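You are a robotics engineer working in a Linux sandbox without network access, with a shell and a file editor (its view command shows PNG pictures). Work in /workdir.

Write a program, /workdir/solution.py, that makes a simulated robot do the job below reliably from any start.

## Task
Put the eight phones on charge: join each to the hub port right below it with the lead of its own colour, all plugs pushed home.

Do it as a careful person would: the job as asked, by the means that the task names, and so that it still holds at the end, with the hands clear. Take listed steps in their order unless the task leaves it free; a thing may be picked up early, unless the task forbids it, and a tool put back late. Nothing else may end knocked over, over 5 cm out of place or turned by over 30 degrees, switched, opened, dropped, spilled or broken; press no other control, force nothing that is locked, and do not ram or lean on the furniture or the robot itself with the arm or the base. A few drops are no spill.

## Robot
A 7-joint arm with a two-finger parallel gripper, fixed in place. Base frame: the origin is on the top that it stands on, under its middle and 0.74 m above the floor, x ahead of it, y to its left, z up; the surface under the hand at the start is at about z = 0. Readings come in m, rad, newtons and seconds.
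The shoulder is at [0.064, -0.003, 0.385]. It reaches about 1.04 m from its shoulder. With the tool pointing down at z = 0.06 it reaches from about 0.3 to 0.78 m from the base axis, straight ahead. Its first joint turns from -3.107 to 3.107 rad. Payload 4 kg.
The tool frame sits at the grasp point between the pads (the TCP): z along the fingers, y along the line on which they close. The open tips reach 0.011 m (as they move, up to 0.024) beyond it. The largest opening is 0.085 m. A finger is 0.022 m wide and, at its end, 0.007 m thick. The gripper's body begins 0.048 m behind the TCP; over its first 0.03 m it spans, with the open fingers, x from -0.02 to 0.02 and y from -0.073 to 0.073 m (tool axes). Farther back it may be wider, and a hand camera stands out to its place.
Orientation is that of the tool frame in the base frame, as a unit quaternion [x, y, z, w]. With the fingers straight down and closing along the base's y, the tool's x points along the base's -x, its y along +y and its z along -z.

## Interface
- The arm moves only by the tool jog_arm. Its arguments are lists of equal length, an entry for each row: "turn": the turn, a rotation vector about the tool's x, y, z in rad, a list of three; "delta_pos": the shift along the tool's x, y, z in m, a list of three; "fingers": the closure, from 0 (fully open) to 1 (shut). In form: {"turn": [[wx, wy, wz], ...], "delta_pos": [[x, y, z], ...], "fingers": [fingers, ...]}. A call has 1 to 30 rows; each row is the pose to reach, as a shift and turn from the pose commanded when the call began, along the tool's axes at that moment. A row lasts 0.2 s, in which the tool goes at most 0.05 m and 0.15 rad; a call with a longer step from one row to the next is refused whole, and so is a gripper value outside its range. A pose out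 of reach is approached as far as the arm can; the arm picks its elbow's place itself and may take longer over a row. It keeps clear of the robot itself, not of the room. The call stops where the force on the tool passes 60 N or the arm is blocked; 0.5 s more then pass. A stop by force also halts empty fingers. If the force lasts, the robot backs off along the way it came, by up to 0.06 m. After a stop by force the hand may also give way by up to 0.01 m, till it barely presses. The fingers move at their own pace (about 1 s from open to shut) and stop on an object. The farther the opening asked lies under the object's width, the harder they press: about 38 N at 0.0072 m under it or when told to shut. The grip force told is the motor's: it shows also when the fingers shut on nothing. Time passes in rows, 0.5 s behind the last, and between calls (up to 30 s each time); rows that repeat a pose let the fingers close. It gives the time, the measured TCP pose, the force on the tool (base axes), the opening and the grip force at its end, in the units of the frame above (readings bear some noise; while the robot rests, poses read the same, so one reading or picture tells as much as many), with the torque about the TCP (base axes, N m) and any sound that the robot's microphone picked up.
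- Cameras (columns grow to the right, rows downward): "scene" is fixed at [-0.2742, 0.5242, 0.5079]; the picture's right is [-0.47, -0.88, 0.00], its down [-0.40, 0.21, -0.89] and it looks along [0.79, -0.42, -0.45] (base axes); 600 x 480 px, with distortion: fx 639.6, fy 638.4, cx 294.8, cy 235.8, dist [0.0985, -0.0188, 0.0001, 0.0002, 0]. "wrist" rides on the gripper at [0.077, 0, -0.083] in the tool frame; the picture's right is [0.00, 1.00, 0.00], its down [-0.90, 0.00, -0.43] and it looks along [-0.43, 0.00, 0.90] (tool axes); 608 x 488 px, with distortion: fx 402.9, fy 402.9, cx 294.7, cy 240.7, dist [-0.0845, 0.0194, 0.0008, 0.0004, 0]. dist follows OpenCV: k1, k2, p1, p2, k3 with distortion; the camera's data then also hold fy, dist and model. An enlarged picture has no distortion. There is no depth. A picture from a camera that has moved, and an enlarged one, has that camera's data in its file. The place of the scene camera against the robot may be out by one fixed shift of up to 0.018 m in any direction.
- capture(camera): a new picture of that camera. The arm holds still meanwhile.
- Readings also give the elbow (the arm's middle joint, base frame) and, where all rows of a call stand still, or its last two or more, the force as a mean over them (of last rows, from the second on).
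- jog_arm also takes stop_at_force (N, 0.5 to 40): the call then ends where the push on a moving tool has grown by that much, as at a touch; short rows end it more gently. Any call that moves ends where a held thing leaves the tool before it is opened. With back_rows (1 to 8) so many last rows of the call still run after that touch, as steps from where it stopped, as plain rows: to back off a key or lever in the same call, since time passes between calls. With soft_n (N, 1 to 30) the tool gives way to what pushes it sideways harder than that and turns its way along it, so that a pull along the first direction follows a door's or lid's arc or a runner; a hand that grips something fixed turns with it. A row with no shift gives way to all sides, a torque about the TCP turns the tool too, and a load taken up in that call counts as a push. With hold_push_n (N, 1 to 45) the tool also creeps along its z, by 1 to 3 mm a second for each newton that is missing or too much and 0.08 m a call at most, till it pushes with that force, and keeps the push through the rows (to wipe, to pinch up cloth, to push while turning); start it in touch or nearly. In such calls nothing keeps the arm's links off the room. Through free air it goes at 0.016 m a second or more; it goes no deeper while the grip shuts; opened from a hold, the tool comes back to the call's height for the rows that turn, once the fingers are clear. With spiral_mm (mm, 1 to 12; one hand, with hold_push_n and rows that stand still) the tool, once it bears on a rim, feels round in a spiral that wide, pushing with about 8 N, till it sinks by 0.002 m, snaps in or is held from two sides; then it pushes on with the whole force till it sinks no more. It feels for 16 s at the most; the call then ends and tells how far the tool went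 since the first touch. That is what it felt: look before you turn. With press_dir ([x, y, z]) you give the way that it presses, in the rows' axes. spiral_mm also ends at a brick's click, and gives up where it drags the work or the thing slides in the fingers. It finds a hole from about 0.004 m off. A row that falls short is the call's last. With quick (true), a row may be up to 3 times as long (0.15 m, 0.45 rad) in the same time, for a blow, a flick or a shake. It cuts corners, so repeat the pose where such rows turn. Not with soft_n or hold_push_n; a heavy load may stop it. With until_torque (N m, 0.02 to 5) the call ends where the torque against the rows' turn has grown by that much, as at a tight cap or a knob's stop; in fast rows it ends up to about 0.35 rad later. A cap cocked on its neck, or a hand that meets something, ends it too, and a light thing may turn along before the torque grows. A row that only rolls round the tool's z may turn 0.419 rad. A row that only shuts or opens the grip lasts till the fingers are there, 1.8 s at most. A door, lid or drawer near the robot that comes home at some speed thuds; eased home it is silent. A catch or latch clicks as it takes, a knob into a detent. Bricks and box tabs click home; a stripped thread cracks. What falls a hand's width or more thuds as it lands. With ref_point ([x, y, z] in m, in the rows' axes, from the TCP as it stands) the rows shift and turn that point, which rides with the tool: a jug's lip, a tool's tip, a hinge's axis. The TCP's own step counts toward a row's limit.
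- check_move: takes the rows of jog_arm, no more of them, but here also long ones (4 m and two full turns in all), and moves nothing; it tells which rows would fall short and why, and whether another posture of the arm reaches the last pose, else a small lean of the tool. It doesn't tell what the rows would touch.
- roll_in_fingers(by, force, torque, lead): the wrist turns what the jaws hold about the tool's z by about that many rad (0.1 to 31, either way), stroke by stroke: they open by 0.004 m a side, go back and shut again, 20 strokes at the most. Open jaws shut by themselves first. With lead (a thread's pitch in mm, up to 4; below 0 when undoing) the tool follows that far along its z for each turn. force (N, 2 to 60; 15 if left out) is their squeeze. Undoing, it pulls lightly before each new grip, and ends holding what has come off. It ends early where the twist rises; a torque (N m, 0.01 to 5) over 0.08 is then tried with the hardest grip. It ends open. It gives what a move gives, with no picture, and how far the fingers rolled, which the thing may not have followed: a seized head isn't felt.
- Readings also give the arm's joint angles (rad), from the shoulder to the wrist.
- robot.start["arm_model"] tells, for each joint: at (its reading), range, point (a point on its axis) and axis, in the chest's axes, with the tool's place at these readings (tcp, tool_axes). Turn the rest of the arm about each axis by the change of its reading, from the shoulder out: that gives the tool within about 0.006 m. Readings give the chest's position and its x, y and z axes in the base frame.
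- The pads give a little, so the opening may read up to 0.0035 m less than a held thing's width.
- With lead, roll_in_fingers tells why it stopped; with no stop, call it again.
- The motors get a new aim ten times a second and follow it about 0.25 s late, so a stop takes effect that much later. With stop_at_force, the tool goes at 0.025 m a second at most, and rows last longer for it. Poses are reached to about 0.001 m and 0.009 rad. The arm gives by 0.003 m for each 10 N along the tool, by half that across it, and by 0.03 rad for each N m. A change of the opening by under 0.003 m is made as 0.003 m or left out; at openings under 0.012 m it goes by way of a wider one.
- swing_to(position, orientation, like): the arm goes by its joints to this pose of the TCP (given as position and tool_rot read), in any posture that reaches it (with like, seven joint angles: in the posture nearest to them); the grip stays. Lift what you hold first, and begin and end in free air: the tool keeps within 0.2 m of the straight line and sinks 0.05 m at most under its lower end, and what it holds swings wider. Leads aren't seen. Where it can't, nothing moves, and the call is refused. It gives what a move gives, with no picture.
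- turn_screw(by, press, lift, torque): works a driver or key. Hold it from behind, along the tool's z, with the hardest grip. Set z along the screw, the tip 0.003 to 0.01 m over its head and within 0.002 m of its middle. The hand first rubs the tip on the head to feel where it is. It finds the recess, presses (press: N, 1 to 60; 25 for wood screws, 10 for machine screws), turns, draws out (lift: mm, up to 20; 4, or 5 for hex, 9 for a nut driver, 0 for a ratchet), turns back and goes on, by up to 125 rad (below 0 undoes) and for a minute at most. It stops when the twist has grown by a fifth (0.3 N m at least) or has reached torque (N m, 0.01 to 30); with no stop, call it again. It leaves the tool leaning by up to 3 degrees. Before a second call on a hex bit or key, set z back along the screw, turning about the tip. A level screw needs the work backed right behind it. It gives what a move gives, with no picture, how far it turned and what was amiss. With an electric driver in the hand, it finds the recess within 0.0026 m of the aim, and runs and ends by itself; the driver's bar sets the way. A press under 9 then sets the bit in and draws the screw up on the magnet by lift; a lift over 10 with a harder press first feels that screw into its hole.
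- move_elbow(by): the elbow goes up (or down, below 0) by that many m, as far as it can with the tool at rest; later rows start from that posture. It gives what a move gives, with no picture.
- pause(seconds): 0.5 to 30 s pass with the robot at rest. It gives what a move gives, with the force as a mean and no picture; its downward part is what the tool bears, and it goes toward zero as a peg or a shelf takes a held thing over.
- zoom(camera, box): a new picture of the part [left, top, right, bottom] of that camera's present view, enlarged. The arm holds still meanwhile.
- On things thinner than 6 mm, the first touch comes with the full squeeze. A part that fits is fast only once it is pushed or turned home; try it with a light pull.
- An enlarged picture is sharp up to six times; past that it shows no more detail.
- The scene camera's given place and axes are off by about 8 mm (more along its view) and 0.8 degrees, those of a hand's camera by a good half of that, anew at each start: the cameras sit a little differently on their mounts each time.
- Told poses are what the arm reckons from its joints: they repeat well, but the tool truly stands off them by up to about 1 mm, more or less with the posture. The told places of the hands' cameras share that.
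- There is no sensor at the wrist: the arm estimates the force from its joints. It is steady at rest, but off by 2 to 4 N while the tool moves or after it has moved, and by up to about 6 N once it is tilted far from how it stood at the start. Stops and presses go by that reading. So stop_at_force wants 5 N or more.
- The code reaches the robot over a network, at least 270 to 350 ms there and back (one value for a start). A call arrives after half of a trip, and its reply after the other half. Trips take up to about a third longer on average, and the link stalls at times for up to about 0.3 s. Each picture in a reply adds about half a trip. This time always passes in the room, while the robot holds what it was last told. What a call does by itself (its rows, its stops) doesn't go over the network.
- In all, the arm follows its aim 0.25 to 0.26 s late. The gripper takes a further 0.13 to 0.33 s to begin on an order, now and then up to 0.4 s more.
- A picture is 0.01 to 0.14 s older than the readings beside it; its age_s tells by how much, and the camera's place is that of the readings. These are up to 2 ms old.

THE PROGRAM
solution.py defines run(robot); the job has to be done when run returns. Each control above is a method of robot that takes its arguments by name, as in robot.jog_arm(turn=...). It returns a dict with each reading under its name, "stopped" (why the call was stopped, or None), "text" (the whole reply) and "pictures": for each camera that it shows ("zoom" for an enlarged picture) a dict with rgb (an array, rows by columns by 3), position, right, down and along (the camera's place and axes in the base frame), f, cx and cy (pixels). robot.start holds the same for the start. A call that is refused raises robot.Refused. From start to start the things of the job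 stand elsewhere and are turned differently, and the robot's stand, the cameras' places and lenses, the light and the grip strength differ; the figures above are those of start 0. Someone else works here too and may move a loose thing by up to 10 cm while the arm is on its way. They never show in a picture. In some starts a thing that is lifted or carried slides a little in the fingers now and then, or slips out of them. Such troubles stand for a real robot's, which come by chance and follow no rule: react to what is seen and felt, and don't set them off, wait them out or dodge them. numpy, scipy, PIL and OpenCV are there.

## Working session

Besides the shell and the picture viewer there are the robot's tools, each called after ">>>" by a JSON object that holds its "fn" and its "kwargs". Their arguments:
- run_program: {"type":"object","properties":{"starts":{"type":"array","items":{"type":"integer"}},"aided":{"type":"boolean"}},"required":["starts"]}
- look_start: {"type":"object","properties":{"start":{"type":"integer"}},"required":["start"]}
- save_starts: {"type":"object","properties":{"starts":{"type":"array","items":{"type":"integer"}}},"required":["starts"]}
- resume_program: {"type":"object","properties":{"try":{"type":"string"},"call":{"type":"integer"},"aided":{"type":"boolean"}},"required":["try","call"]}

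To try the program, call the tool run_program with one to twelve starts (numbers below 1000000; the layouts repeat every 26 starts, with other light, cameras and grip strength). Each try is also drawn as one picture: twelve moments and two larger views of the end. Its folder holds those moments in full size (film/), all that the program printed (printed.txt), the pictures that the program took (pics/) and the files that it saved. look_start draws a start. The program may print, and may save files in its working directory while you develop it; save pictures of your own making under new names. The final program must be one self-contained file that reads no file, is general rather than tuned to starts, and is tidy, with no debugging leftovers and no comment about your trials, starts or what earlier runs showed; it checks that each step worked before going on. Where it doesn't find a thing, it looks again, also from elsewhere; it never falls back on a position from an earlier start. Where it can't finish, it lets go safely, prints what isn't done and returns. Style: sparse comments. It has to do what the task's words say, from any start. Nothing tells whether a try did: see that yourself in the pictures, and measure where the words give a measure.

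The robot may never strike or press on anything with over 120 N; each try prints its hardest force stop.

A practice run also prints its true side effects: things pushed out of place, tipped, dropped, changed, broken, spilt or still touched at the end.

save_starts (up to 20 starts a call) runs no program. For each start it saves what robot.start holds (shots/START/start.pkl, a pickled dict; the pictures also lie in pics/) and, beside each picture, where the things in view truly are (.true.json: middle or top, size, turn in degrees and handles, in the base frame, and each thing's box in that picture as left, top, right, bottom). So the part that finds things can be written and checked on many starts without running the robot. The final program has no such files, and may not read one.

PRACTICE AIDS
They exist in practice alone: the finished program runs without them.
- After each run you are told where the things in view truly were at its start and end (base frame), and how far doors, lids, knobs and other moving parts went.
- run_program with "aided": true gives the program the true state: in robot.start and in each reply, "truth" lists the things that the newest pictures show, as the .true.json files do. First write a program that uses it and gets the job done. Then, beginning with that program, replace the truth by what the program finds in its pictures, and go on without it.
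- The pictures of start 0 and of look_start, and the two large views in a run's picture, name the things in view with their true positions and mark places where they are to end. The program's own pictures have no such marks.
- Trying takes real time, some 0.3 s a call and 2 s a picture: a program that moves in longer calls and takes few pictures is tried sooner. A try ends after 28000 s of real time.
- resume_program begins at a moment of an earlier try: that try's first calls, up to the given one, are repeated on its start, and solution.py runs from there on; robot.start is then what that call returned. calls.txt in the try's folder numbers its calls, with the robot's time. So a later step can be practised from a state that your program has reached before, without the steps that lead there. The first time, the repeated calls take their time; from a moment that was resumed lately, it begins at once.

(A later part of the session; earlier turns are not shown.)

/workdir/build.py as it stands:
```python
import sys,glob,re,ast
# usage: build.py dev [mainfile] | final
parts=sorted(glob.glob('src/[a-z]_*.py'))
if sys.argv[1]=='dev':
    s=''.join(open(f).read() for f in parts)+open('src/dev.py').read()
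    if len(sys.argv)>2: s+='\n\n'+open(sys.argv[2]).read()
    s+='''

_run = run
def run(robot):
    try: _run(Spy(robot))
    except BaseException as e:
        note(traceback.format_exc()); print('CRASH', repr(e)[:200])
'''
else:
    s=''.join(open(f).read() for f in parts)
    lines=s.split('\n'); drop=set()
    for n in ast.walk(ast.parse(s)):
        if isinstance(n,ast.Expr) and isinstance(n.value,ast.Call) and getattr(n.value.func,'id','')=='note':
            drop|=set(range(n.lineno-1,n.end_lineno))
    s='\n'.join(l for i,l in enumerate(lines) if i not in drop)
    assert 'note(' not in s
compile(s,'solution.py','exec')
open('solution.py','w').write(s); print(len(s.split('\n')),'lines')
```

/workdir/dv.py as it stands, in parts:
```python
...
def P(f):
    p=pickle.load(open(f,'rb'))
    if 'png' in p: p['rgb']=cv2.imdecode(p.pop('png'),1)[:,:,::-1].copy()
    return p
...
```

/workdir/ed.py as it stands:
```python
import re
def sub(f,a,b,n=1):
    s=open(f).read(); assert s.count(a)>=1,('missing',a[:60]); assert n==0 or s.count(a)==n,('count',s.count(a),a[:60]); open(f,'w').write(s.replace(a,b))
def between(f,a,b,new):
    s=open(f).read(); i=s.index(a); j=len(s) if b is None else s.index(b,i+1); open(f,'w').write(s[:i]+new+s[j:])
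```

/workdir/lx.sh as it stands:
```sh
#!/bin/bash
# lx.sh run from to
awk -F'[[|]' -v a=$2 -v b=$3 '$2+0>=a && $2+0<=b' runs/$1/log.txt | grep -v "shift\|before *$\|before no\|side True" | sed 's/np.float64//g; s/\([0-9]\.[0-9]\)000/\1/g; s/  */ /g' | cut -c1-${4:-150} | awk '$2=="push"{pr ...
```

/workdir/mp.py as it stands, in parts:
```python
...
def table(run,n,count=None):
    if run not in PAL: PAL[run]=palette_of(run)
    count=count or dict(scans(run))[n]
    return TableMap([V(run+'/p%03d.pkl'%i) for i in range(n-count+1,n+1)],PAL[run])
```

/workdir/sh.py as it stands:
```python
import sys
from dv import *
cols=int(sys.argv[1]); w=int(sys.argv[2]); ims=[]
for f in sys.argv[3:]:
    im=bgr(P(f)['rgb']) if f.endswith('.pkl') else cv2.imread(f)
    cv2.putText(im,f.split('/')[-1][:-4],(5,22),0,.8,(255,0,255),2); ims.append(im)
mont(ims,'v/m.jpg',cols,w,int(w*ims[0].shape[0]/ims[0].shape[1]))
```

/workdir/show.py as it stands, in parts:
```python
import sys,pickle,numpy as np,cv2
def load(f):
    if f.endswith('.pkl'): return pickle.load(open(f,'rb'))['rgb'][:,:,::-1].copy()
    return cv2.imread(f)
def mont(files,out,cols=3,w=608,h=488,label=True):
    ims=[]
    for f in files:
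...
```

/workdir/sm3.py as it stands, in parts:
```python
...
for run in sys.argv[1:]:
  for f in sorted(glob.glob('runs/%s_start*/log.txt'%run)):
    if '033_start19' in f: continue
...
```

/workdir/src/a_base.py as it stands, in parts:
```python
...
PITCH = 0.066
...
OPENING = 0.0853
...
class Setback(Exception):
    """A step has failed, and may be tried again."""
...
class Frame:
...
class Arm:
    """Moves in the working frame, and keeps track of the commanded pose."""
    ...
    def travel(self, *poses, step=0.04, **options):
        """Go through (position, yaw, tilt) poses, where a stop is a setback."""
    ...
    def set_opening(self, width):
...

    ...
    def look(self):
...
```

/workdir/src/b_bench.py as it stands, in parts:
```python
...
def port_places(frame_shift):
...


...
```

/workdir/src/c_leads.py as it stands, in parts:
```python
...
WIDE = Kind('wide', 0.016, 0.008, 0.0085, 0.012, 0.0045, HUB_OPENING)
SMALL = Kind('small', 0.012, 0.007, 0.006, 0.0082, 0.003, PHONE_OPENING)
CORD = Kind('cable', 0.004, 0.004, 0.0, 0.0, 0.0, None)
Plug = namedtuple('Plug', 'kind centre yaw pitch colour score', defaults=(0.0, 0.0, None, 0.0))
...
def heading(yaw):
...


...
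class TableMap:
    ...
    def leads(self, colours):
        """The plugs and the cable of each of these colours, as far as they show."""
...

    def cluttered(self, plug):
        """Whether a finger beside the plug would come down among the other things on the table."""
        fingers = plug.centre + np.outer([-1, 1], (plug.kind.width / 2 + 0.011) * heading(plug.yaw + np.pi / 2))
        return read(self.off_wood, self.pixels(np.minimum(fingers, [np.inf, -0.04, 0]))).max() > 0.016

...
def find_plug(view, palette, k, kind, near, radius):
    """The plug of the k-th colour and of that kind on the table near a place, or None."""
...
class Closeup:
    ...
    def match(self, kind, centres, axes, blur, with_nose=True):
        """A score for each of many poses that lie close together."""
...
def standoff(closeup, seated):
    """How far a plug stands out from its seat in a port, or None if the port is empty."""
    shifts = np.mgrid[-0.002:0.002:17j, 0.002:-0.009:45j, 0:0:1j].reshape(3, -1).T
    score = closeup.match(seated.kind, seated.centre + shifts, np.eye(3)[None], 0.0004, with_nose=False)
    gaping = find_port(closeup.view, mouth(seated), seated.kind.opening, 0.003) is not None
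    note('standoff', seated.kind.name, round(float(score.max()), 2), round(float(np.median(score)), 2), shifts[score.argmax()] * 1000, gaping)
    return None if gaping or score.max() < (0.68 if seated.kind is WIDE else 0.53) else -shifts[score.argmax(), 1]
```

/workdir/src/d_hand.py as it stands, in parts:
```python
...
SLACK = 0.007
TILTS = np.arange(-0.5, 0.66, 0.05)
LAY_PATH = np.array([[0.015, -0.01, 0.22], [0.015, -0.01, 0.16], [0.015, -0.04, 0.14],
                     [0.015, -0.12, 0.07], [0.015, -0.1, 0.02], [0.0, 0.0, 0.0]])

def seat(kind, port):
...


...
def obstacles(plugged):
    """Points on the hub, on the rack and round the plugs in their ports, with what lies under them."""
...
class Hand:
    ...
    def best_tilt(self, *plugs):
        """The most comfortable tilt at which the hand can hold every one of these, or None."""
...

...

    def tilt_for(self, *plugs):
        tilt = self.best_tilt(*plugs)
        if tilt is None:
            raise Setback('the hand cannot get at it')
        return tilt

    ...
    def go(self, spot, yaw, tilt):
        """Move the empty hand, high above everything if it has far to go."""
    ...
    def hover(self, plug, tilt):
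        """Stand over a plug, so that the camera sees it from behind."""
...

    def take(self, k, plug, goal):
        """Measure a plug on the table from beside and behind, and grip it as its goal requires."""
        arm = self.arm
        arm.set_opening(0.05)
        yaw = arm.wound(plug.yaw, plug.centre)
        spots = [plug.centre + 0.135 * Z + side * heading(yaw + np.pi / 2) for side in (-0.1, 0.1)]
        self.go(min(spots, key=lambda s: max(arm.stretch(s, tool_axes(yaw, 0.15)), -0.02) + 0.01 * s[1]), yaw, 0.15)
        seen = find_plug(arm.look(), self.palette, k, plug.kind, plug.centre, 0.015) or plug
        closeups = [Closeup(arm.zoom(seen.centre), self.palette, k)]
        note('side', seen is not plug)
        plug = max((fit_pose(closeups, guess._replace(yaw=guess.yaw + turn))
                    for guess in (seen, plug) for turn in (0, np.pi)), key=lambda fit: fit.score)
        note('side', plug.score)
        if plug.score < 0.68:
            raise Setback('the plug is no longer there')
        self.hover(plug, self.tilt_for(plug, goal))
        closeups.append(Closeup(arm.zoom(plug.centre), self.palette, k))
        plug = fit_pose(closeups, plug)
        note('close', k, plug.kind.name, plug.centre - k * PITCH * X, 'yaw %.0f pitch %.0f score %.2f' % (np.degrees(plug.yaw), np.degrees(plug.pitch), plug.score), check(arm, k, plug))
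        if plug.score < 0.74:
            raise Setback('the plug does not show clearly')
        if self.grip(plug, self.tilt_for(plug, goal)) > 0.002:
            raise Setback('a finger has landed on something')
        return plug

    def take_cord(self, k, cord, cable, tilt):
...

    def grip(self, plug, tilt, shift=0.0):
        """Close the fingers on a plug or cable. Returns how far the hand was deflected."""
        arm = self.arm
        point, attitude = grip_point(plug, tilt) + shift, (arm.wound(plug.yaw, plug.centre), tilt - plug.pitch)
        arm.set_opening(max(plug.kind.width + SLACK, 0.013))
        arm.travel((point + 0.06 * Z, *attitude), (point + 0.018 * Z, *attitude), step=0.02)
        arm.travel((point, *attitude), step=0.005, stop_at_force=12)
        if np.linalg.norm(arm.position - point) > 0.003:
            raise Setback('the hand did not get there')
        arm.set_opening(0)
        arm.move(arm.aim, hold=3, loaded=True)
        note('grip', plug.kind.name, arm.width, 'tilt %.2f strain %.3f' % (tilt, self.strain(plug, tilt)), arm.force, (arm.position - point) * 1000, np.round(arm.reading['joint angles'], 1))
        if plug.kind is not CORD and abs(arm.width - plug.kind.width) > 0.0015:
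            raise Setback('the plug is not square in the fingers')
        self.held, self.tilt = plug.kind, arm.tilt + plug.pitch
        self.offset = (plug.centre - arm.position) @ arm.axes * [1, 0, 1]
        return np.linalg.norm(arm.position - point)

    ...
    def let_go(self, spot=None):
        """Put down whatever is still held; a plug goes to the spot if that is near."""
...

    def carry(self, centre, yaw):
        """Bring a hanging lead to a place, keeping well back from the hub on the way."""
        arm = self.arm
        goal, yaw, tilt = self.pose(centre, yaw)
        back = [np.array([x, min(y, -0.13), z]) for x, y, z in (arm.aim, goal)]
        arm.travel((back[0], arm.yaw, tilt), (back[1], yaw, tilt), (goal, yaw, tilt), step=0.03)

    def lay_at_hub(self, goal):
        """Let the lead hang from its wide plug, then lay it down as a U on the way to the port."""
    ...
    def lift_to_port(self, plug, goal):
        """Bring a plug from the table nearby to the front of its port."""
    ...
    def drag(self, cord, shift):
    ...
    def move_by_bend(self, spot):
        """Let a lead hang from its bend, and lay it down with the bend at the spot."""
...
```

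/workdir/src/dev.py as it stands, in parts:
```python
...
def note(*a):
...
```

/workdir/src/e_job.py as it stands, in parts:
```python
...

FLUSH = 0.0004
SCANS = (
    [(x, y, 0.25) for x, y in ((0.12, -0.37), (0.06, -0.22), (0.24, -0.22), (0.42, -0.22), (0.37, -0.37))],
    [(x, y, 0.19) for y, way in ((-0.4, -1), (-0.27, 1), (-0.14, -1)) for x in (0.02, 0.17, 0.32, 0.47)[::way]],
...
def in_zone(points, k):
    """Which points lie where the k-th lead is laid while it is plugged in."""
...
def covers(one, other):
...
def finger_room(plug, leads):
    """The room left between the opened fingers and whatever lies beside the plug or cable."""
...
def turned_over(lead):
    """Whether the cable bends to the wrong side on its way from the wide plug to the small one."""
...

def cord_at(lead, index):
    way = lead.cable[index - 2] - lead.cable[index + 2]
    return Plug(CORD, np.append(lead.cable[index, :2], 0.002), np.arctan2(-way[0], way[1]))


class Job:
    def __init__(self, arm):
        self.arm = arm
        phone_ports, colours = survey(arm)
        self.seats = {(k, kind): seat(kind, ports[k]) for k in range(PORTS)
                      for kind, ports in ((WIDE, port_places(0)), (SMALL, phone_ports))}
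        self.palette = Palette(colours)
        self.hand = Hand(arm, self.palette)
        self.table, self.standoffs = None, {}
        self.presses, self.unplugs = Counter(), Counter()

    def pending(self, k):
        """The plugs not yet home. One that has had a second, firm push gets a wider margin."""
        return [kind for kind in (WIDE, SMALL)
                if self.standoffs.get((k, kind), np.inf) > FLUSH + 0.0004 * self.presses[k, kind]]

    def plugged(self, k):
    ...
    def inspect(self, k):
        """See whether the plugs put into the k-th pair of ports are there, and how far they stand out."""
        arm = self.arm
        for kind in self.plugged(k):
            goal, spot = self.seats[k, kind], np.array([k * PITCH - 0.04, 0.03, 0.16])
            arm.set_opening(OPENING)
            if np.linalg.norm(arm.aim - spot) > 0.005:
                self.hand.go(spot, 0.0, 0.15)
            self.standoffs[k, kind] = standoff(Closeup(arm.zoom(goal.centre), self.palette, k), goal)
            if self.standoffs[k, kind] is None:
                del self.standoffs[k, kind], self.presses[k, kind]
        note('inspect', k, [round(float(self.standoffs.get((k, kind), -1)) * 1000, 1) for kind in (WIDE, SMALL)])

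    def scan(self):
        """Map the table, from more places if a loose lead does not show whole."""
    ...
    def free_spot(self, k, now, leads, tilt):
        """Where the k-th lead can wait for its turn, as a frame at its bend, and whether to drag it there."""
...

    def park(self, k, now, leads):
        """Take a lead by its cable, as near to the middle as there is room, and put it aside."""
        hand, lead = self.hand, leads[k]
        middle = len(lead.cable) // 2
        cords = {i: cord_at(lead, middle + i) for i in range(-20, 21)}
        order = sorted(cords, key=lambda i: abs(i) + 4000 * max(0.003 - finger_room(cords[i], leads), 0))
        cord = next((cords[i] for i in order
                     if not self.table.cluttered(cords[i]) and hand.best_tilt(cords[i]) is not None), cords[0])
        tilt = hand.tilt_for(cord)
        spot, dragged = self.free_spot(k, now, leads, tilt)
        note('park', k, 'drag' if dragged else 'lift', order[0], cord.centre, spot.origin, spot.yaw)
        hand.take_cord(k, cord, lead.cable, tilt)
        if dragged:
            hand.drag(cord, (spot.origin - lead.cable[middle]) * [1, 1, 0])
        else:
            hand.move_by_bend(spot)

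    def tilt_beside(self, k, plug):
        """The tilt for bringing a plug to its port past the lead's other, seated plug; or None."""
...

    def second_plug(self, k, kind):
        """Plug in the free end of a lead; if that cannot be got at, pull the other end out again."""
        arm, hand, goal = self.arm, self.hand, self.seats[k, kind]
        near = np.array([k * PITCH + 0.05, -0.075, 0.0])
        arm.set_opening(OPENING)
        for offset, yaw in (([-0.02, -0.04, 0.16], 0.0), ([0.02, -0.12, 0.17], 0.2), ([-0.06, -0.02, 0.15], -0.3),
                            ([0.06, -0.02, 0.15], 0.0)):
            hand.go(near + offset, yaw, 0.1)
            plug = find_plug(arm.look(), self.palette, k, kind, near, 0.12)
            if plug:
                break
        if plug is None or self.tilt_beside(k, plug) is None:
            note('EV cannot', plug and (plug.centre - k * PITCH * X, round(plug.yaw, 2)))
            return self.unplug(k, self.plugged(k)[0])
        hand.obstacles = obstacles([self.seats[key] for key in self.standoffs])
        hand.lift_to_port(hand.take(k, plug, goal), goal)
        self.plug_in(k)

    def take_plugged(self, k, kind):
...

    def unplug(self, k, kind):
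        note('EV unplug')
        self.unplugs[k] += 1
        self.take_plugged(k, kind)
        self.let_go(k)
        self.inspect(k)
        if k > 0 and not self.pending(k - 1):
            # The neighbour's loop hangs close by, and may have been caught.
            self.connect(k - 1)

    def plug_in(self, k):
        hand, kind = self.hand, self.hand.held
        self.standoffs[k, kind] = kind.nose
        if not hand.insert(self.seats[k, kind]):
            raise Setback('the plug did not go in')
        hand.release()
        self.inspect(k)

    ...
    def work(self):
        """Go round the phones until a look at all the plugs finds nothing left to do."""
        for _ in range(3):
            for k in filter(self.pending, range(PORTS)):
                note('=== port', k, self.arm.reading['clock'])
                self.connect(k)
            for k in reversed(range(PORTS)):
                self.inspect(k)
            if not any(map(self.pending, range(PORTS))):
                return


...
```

View /workdir/v/m.jpg

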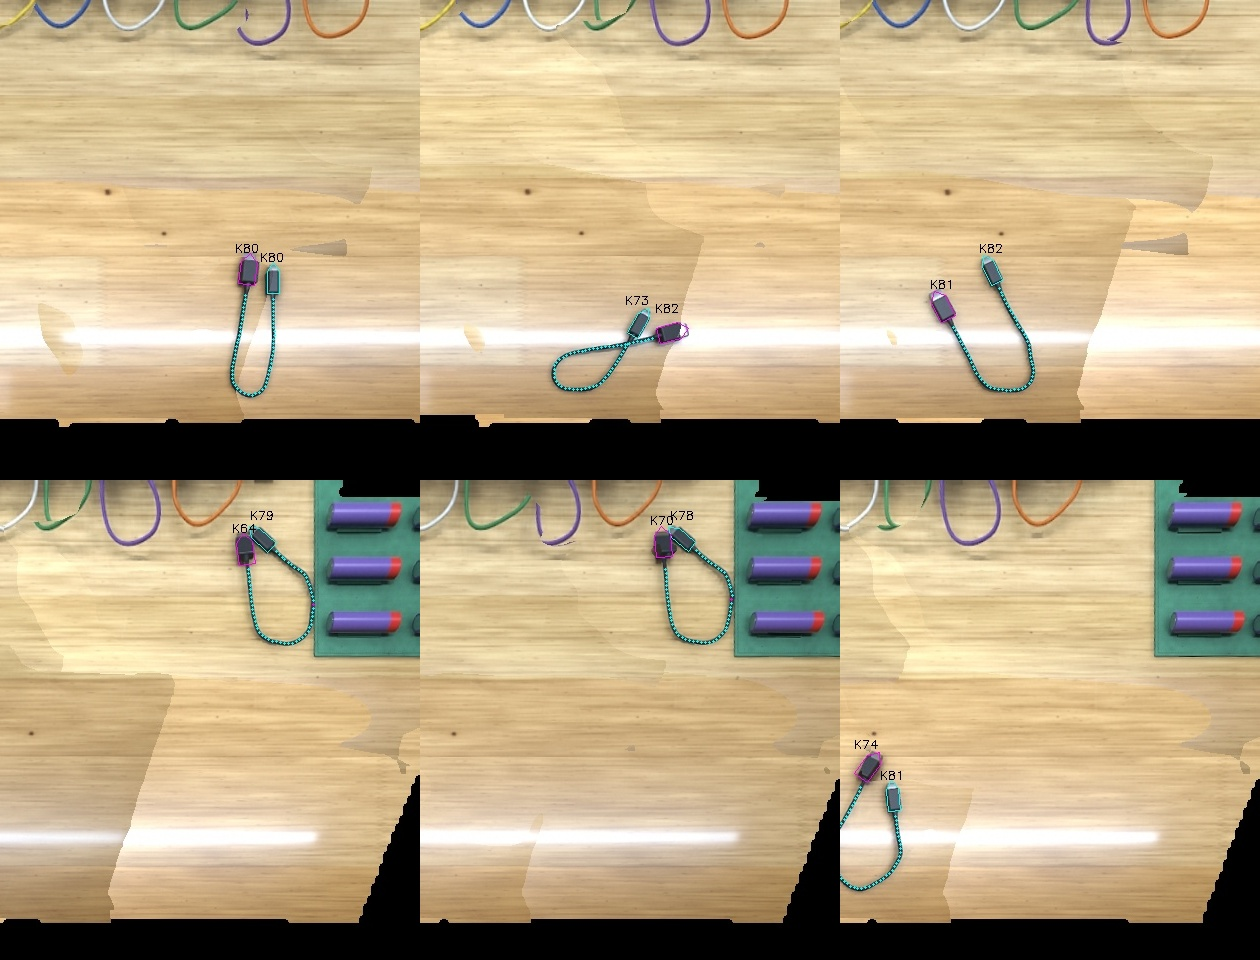

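```bash
cd /workdir && cat dv.py | head -40; cat mp.py | head -30
```

```text
import pickle,glob,sys,numpy as np,cv2,time
from show import mont
np.set_printoptions(precision=4,suppress=True,linewidth=200)
for f in sorted(glob.glob('/workdir/src/[a-z]_*.py')): exec(compile(open(f).read(),f,'exec'))
def note(*a): print(*a)
def P(f):
    p=pickle.load(open(f,'rb'))
    if 'png' in p: p['rgb']=cv2.imdecode(p.pop('png'),1)[:,:,::-1].copy()
    return p
def V(f):
    p=P(f); return View(p,Frame(*p['frame']),p['mount'])
def bgr(im): return np.clip(im,0,255).astype(np.uint8)[:,:,::-1].copy()
SC=[]
NAMES='red yellow blue white green purple orange black'.split()
def palette_of(run):
    al=sorted(glob.glob(run+'/p0*.pkl'))[:40]
    i=[j for j,f in enumerate(al) if np.abs(pickle.load(open(f,'rb'))['mount']).max()>0][0]; last=P(al[i])
    return Palette(phone_colours([View(P(f),Frame(*last['frame']),last['mount']) for f in al[i-10:i]],port_places(np.zeros(3))[8:]))
def draw(tm,leads,k=1.0):
    im=cv2.resize(bgr(tm.rgb),None,fx=k,fy=k)
    px=lambda p: np.round((tm.pixels(p)+.5)*k).astype(np.int32)
    for l in leads.values():
        for q,v in zip(px(l.cable),l.shown): cv2.circle(im,tuple(q),1,(255,255,0) if v>.4 else (255,0,255),-1)
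        for p in l.plugs.values():
            R=turn_z(p.yaw); w=p.kind.width/2
            cv2.polylines(im,[px(p.centre+np.array([[-w,-.011,0],[w,-.011,0],[w,.011,0],[0,.02,0],[-w,.011,0]])@R.T)],True,(255,0,255) if p.kind is WIDE else (255,255,0),1)
    im=im[::-1].copy()
    for j,l in leads.items():
        for p in l.plugs.values():
            q=px(p.centre); cv2.putText(im,'%s%.0f'%('RYBWGPOK'[j],p.score*100),(q[0]-14,im.shape[0]-q[1]-int(22*k)),0,.4,(0,0,0),1)
    return im
from dv import *
import re
def scans(run):
    """(last pic number, count) of each scan in a run"""
    out=[]; prev=None
    for l in open(run+'/log.txt'):
        m=re.match(r'\[(\d+)\|(\d+)\] scan',l)
        if m:
            n=int(m[2]); out.append((n,17 if prev==n-12 and out[-1][1]==5 else 5)); prev=n
    return out
PAL={}
def table(run,n,count=None):
    if run not in PAL: PAL[run]=palette_of(run)
    count=count or dict(scans(run))[n]
    return TableMap([V(run+'/p%03d.pkl'%i) for i in range(n-count+1,n+1)],PAL[run])
```

```bash
cd /workdir && cat > why.py <<'EOF'
from mp import *
class FakeArm:
    stretch=Arm.stretch
out=[]
for run in sorted(sum([glob.glob('runs/%s_start*'%r) for r in sys.argv[1:]],[])):
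    port=0; hist={k:'' for k in range(8)}
    for l in open(run+'/log.txt'):
        m=re.match(r'\[(\d+)\|(\d+)\] (=== port|park|close) (\d) ?(\w*)',l)
        if not m: continue
        n,k=int(m[2]),int(m[4])
        if m[3]=='=== port': port=k
        elif m[3]=='close': hist[k]+='H' if m[5]=='wide' else ''
        else:
            if (k==port or m[5]=='lift') and len(hist[k])<5:
                tm=table(run,n); leads=tm.leads(range(port,8))
                arm=FakeArm(); arm.frame=Frame(*P(run+'/p%03d.pkl'%n)['frame']); hand=Hand(arm,tm.palette)
                if k not in leads: continue
                lead=leads[k]; wide=lead.plugs.get(WIDE); small=lead.plugs.get(SMALL)
                why=[]
                if k==port:
                    if wide is None: why.append('nowide')
                    else:
                        if turned_over(lead): why.append('turned')
                        own,allr=finger_room(wide,{k:lead}),finger_room(wide,leads)
                        if allr<0.0015: why.append('room %.1f%s'%(allr*1000,' own' if own==allr else ' other'))
                        if tm.cluttered(wide): why.append('clutter')
                        if hand.best_tilt(wide,seat(WIDE,port_places(0)[k])) is None: why.append('reach')
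                    if any(j!=k and covers(leads[j],lead) for j in leads): why.append('covered')
                print(run[5:],n,'p%d'%port,m[5][0]+str(k),repr(hist[k]),why,*[(np.round(p.centre[:2],2),round(p.yaw,1)) for p in lead.plugs.values()][:1],flush=True)
            hist[k]+=m[5][0]
EOF
(python3 why.py 034 > /tmp/w34.txt & python3 why.py 035 > /tmp/w35.txt; wait); cat /tmp/w34.txt /tmp/w35.txt | sed 's/array//; s/_start/_/; s/  */ /g' | awk '{k=substr($4,2); p=substr($3,2); if(k==p) print}' | cut -c1-90; echo; cat /tmp/w34.txt /tmp/w35.txt | awk '{k=substr($4,2); p=substr($3,2); if(k!=p) print $3,$4,$5}' | sort | uniq -c
```

```text
034_208 109 p4 d4 '' ['room -2.0 other'] (([ 0.42, -0.14]), -0.5)
034_208 149 p6 d6 'd' ['room -6.0 own'] (([ 0.22, -0.23]), 0.1)
034_208 155 p6 l6 'dd' ['room -5.3 own'] (([ 0.23, -0.29]), -0.0)
034_208 225 p7 l7 'lHH' [] (([ 0.47, -0.08]), 0.0)
034_211 152 p5 l5 'H' ['room -6.0 own'] (([ 0.34, -0.07]), 0.2)
034_215 69 p2 l2 'd' ['room -6.0 own'] (([ 0.03, -0.3 ]), 0.3)
034_215 109 p4 d4 '' ['room -2.0 other'] (([ 0.41, -0.14]), -0.0)
034_215 115 p4 d4 'd' ['room -2.0 other'] (([ 0.43, -0.23]), -0.1)
034_215 121 p4 l4 'dd' ['room -2.0 other'] (([ 0.45, -0.3 ]), -0.3)
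034_215 167 p6 d6 'd' ['room -6.0 own'] (([ 0.08, -0.24]), 0.1)
034_217 86 p3 l3 'd' ['room -0.2 own'] (([ 0.14, -0.27]), -0.0)
034_218 18 p0 d0 '' ['room -2.0 other'] (([ 0.04, -0.13]), 0.0)
034_218 149 p2 l2 'l' ['room -6.0 own'] (([ 0.33, -0.34]), -1.2)
034_221 17 p0 d0 '' ['room -2.0 other'] (([ 0.07, -0.15]), -0.6)
034_221 75 p2 l2 'l' ['room -6.0 own'] (([ 0.28, -0.32]), 0.2)
034_221 160 p6 d6 'd' ['room -6.0 own'] (([ 0.21, -0.21]), 0.1)
034_221 166 p6 d6 'dd' ['room -0.1 own'] (([ 0.24, -0.24]), 0.1)
034_221 189 p7 d7 'd' ['room -0.2 own'] (([ 0.32, -0.2 ]), -0.1)
034_224 126 p5 d5 '' ['reach'] (([ 0.5 , -0.05]), 0.1)
034_224 149 p6 d6 'd' ['room 0.9 own'] (([ 0.22, -0.21]), 0.0)
034_226 87 p3 l3 'd' ['room -6.0 own'] (([ 0.11, -0.25]), -0.0)
034_226 93 p3 l3 'dl' ['room 0.2 own'] (([ 0.25, -0.29]), 0.4)
034_226 116 p4 d4 '' ['room -2.0 other'] (([ 0.38, -0.13]), 0.1)
034_226 122 p4 l4 'd' ['room -2.0 other'] (([ 0.42, -0.29]), -0.0)
034_227 17 p0 d0 '' ['room -1.4 other'] (([ 0.03, -0.14]), 0.2)
034_227 139 p4 d4 '' ['room -2.0 other'] (([ 0.39, -0.14]), -0.2)
034_227 151 p4 d4 'd' ['room -2.0 other'] (([ 0.42, -0.23]), 0.2)
034_227 208 p7 d7 'd' ['room -6.0 own'] (([ 0.36, -0.2 ]), 0.3)
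034_227 214 p7 d7 'dd' ['room 0.2 own'] (([ 0.36, -0.25]), 0.4)
034_230 17 p0 d0 '' ['room -2.0 other'] (([ 0.04, -0.14]), 0.3)
034_230 92 p3 d3 'd' ['room -6.0 own'] (([ 0.17, -0.25]), -0.1)
034_230 98 p3 l3 'dd' ['room -6.0 own'] (([ 0.18, -0.31]), -0.3)
034_230 158 p4 l4 'H' ['nowide'] (([ 0.26, -0.02]), 0.6)
034_230 176 p4 l4 'Hl' ['nowide'] (([ 0.3 , -0.08]), 1.9)
034_231 17 p0 d0 '' ['room -2.0 other'] (([ 0.07, -0.13]), 0.1)
034_231 103 p3 d3 'd' ['room -6.0 own'] (([ 0.13, -0.21]), -0.3)
034_231 109 p3 l3 'dd' ['room -2.6 own'] (([ 0.14, -0.27]), -0.3)
035_230 17 p0 d0 '' ['room -2.0 other'] (([ 0.04, -0.14]), 0.3)
035_230 97 p3 d3 'd' ['room -6.0 own'] (([ 0.17, -0.25]), -0.1)
035_230 103 p3 l3 'dd' ['room -0.5 own'] (([ 0.17, -0.29]), -0.4)
035_230 188 p7 l7 'd' ['room -2.3 own'] (([ 0.34, -0.29]), -0.1)
035_261 86 p3 d3 'd' ['room -1.2 own'] (([ 0.12, -0.21]), -0.0)
035_261 149 p6 d6 'd' ['room -3.7 own'] (([ 0.18, -0.21]), -0.1)
035_261 155 p6 l6 'dd' ['room -1.1 own'] (([ 0.2 , -0.28]), -0.1)
035_262 100 p3 d3 'dH' ['room -1.7 own'] (([ 0.21, -0.07]), 0.2)
035_262 106 p3 l3 'dHd' ['room -6.0 own'] (([ 0.29, -0.29]), 0.4)
035_264 29 p0 l0 '' ['room -4.2 own'] (([ 0.04, -0.13]), 0.2)
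035_266 160 p7 l7 'd' ['room -0.2 own'] (([ 0.36, -0.3 ]), -0.0)
035_266 166 p7 l7 'dl' ['room -0.6 own'] (([ 0.34, -0.35]), -1.3)
035_266 186 p7 l7 'dllH' ['turned', 'room -6.0 own', 'reach'] (([ 0.44, -0.07]), 1.2)
035_271 160 p7 l7 'l' ['room 0.0 own'] (([ 0.54, -0.35]), -1.4)
035_272 86 p3 l3 'd' ['room -6.0 own'] (([ 0.12, -0.29]), 0.1)
035_272 138 p4 l4 'H' ['turned'] (([ 0.22, -0.17]), 1.3)
035_272 217 p7 l7 'ddH' ['nowide'] (([ 0.52, -0.08]), -0.5)
035_274 103 p4 d4 '' ['room -2.0 other'] (([ 0.42, -0.13]), -0.5)
035_274 166 p7 d7 'd' ['room -3.3 own'] (([ 0.31, -0.22]), -0.0)
035_275 23 p0 l0 '' ['room -2.0 other'] (([ 0.04, -0.12]), -0.0)
035_277 160 p7 d7 'd' ['room -3.2 own'] (([ 0.34, -0.18]), 0.2)
035_277 166 p7 d7 'dd' ['room -0.4 own'] (([ 0.35, -0.25]), 0.1)
035_285 29 p0 l0 '' ['room -6.0 own', 'covered'] (([ 0.17, -0.25]), 0.7)
035_285 166 p7 d7 'd' ['room -6.0 own'] (([ 0.33, -0.21]), -0.1)

     11 p0 l2 ''
      5 p1 l6 ''
      1 p2 l3 'dd'
      1 p2 l7 ''
      1 p3 l7 ''
      1 p4 l6 'd'
      1 p4 l7 ''
```

```bash
cd /workdir && ./lx.sh 035_start272 700 770 150; ./lx.sh 035_start272 415 445 150; python3 sh.py 3 500 runs/035_start272/p199.pkl runs/035_start272/p200.pkl runs/035_start272/map217.jpg runs/035_start272/p12[134].pkl
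```

```text
[701|195] scan 7:2/0.7 map195
[704|197] side 1.0330
[706|198] close 7 wide [-0.1363 -0.2594 0.0041] yaw -8 pitch -1 score 1.02 
[709|198] grip wide 0.0161 tilt 0.35 strain -0.175 [-0.9987 -1.2011 1.8 ] [ 0.114 -0.0576 0.3058] [-0.3 1.1 -0.4 1.5 -0. 0.6 -1.6]
[714|199] sight [-0.1 0. 0.1] 0.3519
8.8/6.0 14.8/5.0 18.7/4.4 21.2/4.0 23.9/1.7 25.3/-1.0 
[724|199] EV pull 0.0890
[729|200] standoff wide 0.6500 0.3700 [-1.75 -4.5 0. ] False
[729|200] inspect 7 [-1000.0, -1000.0]
[741|205] scan 7:1/0.6 map205
[765|217] scan 7:1/0.7 map217
[765|217] park 7 lift -6 [ 0.4258 -0.1098 0.002 ] [ 0.24 -0.43 0. ] 0.0
[770|218] grip cable 0.0024 tilt 0.15 strain -0.042 [-1.1005 0.4988 4.1 ] [-0.8597 -0.0371 -0.7632] [ 0.2 1.3 -0.2 0.8 0.1 1. -2. ]
[418|119] sight [-0.3 0. -0.2] 0.1454
5.7/6.5 9.8/4.5 14.2/3.3 
[424|119] ! jog_arm None ['heard: snap']
13.6/-0.8 19.5/-1.0 
[430|120] standoff wide 0.9300 0.4100 [-0.5 0.75 0. ] False
[430|120] inspect 4 [-0.8, -1000.0]
[438|124] EV cannot None
[438|124] EV unplug
[442|124] grip wide 0.0161 tilt 0.15 strain -0.148 [-0.0008 0.7 2.6 ] [-0.3919 -0.133 0.2368] [ 0.4 1.1 -0.2 1.4 0.1 0.7 -2.1]
[443|124] ! jog_arm None ['heard: pop']
```

View /workdir/v/m.jpg

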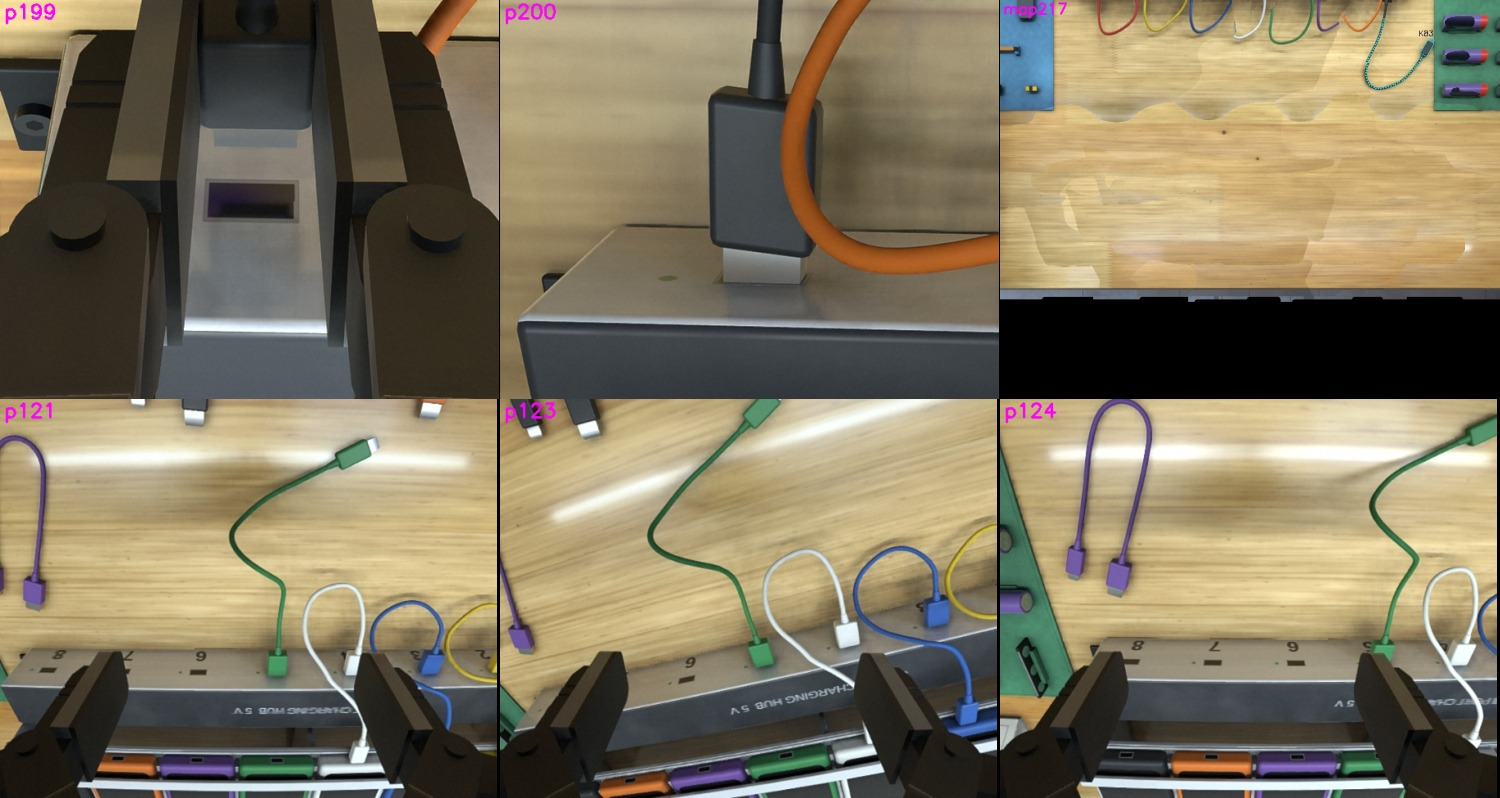

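```bash
cd /workdir && python3 - <<'EOF'
from ed import *
sub('src/c_leads.py',"(0.68 if seated.kind is WIDE else 0.53)","(0.62 if seated.kind is WIDE else 0.53)")
sub('src/c_leads.py','''    def cluttered(self, plug):
        """Whether a finger beside the plug would come down among the other things on the table."""
''','''    def overlap(self, plug):
        """How far a finger beside the plug would come down among the other things on the table."""
''')
sub('src/c_leads.py',"[np.inf, -0.04, 0]))).max() > 0.016","[np.inf, -0.04, 0]))).max()")

sub('src/d_hand.py','''    def tilt_for(self, *plugs):''','''    def within_grasp(self, plug, goal):
        """The plug, turned as little as the arm's reach demands of the closing pads; or None."""
        turned = (plug._replace(yaw=plug.yaw + turn) for turn in TURNS)
        return next((plug for plug in turned if self.best_tilt(plug, goal) is not None), None)

    def tilt_for(self, *plugs):''')
sub('src/d_hand.py',"TILTS = np.arange(-0.5, 0.66, 0.05)\n","TILTS = np.arange(-0.5, 0.66, 0.05)\nTURNS = sorted(np.arange(-6, 7) * 0.05, key=abs)\n")
sub('src/d_hand.py','''        self.hover(plug, self.tilt_for(plug, goal))
        closeups''','''        target = self.within_grasp(plug, goal) or plug
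        self.hover(target, self.tilt_for(target, goal))
        closeups''')
sub('src/d_hand.py','''        if self.grip(plug, self.tilt_for(plug, goal)) > 0.002:
            raise Setback('a finger has landed on something')
        return plug
''','''        target = self.within_grasp(plug, goal) or plug
        note('turn', target.yaw - plug.yaw)
        if self.grip(target, self.tilt_for(target, goal), slack=SLACK + 0.015 * abs(target.yaw - plug.yaw)) > 0.002:
            raise Setback('a finger has landed on something')
        return target
''')
sub('src/d_hand.py',"def grip(self, plug, tilt, shift=0.0):","def grip(self, plug, tilt, shift=0.0, slack=SLACK):")
sub('src/d_hand.py',"arm.set_opening(max(plug.kind.width + SLACK, 0.013))","arm.set_opening(max(plug.kind.width + slack, 0.013))")
sub('src/d_hand.py','''    def carry(self, centre, yaw):''','''    def pull_out(self):
        """Draw the held plug just clear of its port, and away from the neighbour's loop."""
        arm = self.arm
        out = arm.position - (self.held.nose + 0.008) * Y
        arm.travel((out, 0.0, self.tilt), (out + 0.015 * X, 0.0, self.tilt), step=0.005, stop_at_force=25)

    def carry(self, centre, yaw):''')

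f='src/e_job.py'
sub(f,"self.presses, self.unplugs = Counter(), Counter()","self.presses, self.unplugs, self.spreads = Counter(), Counter(), Counter()")
sub(f,"FLUSH + 0.0004 * self.presses[k, kind]]","FLUSH * (2 if self.presses[k, kind] else 1)]")
sub(f,"del self.standoffs[k, kind], self.presses[k, kind]","del self.standoffs[k, kind]")
sub(f,"        self.standoffs[k, kind] = kind.nose\n","        self.standoffs[k, kind], self.presses[k, kind] = kind.nose, 0\n")
sub(f,"FLUSH = 0.0004\n","FLUSH = 0.0004\nMOST_OVERLAP = 0.016\n")
between(f,"    def park(self","    def second_plug",'''    def best_cord(self, cords, leads):
        """The first of these places on a cable that has room for the fingers, or nearly so."""
        def cost(index):
            cord = cords[index]
            return index + 8000 * max(0.003 - finger_room(cord, leads), 0) + 4000 * self.table.overlap(cord)

        ranked = [cords[index] for index in sorted(range(len(cords)), key=cost)]
        return next((cord for cord in ranked if self.hand.best_tilt(cord) is not None), ranked[0])

    def park(self, k, now, leads):
        """Take a lead by its cable, as near to the middle as there is room, and put it aside."""
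        hand, lead = self.hand, leads[k]
        middle = len(lead.cable) // 2
        self.unplugs[k] = self.spreads[k] = 0
        cord = self.best_cord([cord_at(lead.cable, middle + i) for i in sorted(range(-20, 21), key=abs)], leads)
        tilt = hand.tilt_for(cord)
        spot, dragged = self.free_spot(k, now, leads, tilt)
        note('park', k, 'drag' if dragged else 'lift', cord.centre, spot.origin, spot.yaw)
        hand.take_cord(k, cord, lead.cable, tilt)
        if dragged:
            hand.drag(cord, (spot.origin - lead.cable[middle]) * [1, 1, 0])
        else:
            hand.move_by_bend(spot)

    def spread(self, k, leads):
        """Draw the small plug away from the wide one by its cable, to make room for a finger."""
        hand, cable = self.hand, leads[k].cable
        self.spreads[k] += 1
        cord = self.best_cord([cord_at(cable[::-1], i) for i in range(5, 20)], leads)
        note('park', k, 'spread', cord.centre, cord.yaw)
        hand.take_cord(k, cord, cable, hand.tilt_for(cord))
        hand.drag(cord, 0.03 * heading(cord.yaw - np.pi / 2))

    def can_take(self, k, plug):
        """Whether a plug can be taken and brought to its port past the lead's other, seated plug."""
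        hand, others = self.hand, self.hand.obstacles
        hand.obstacles = np.vstack([others, obstacles([self.seats[k, WIDE if plug.kind is SMALL else SMALL]])])
        target = hand.within_grasp(plug, self.seats[k, plug.kind])
        hand.obstacles = others
        return target is not None and self.table.overlap(plug) < MOST_OVERLAP

    def first_plug(self, k, misses):
        """Clear the way for the k-th lead, or else plug it into the hub."""
        hand, goal = self.hand, self.seats[k, WIDE]
        leads = self.scan()
        if k not in leads:
            raise Setback('its lead is not to be seen')
        first = next((j for j in leads if j != k and in_zone(leads[j].points, k).any()), k)
        for _ in leads:
            first = next((j for j in leads if j != first and covers(leads[j], leads[first])), first)
        wide, small = leads[k].plugs.get(WIDE), leads[k].plugs.get(SMALL)
        if (first != k or wide is None or misses % 3 == 2 or self.unplugs[k] > 2 or turned_over(leads[k])
                or self.table.overlap(wide) > MOST_OVERLAP or hand.best_tilt(wide, goal) is None):
            return self.park(first, k, leads)
        if finger_room(wide, {k: leads[k]}) < 0.001 and self.spreads[k] < 2:
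            return self.spread(k, leads)
        if finger_room(wide, leads) < 0.001:
            return self.park(k, k, leads)
        wide = hand.take(k, wide, goal)
        if (small and np.linalg.norm((wide.centre - goal.centre)[:2]) < 0.06 and abs(wide.yaw) < 0.5
                and self.can_take(k, small)):
            hand.lift_to_port(wide, goal)
        else:
            hand.lay_at_hub(goal)
        self.plug_in(k)

''')
sub(f,"if plug is None or self.tilt_beside(k, plug) is None:","if plug is None or not self.can_take(k, plug):")
sub(f,'''def cord_at(lead, index):
    way = lead.cable[index - 2] - lead.cable[index + 2]
    return Plug(CORD, np.append(lead.cable[index, :2], 0.002), np.arctan2(-way[0], way[1]))''','''def cord_at(cable, index):
    way = cable[index - 2] - cable[index + 2]
    return Plug(CORD, np.append(cable[index, :2], 0.002), np.arctan2(-way[0], way[1]))''')
between(f,"    def unplug(self","        if k > 0 and",'''    def unplug(self, k, kind):
        """Pull a plug out again. A lead that then hangs free is laid anew at once, twice at most."""
        note('EV unplug')
        self.unplugs[k] += 1
        self.take_plugged(k, kind)
        self.hand.pull_out()
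        if self.plugged(k) == [WIDE] and self.unplugs[k] <= 2:
            self.hand.lay_at_hub(self.seats[k, WIDE])
            self.plug_in(k)
        else:
            self.let_go(k)
            self.inspect(k)
''')
EOF
sed -n '/def unplug/,/def plug_in/p' src/e_job.py; cat > x7.py <<'EOF'
# experiment: forced skew on small plugs, forced re-lay on some ports
_wg = Hand.within_grasp
def wg(self, plug, goal):
    if plug.kind is SMALL:
        k = int(round(goal.centre[0] / PITCH))
        if k < 7:
            t = plug._replace(yaw=plug.yaw + (-0.3 if k % 2 == 0 else 0.3))
            if self.best_tilt(t, goal) is not None: return t
    return _wg(self, plug, goal)
Hand.within_grasp = wg
_sp = Job.second_plug
def sp(self, k, kind):
    if k in (2, 4) and not self.unplugs[k]:
        near = np.array([k * PITCH + 0.05, -0.075, 0.0]); self.arm.set_opening(OPENING)
        self.hand.go(near + [-0.02, -0.04, 0.16], 0.0, 0.1)
        plug = find_plug(self.arm.look(), self.palette, k, kind, near, 0.12)
        note('EV forced', plug and (plug.centre - k * PITCH * X, round(plug.yaw, 2)))
        return self.unplug(k, WIDE)
    return _sp(self, k, kind)
Job.second_plug = sp
EOF
python3 build.py dev x7.py
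```

```text
    def unplug(self, k, kind):
        """Pull a plug out again. A lead that then hangs free is laid anew at once, twice at most."""
        note('EV unplug')
        self.unplugs[k] += 1
        self.take_plugged(k, kind)
        self.hand.pull_out()
        if self.plugged(k) == [WIDE] and self.unplugs[k] <= 2:
            self.hand.lay_at_hub(self.seats[k, WIDE])
            self.plug_in(k)
        else:
            self.let_go(k)
            self.inspect(k)
        if k > 0 and not self.pending(k - 1):
            # The neighbour's loop hangs close by, and may have been caught.
            self.connect(k - 1)

    def plug_in(self, k):
1601 lines
```

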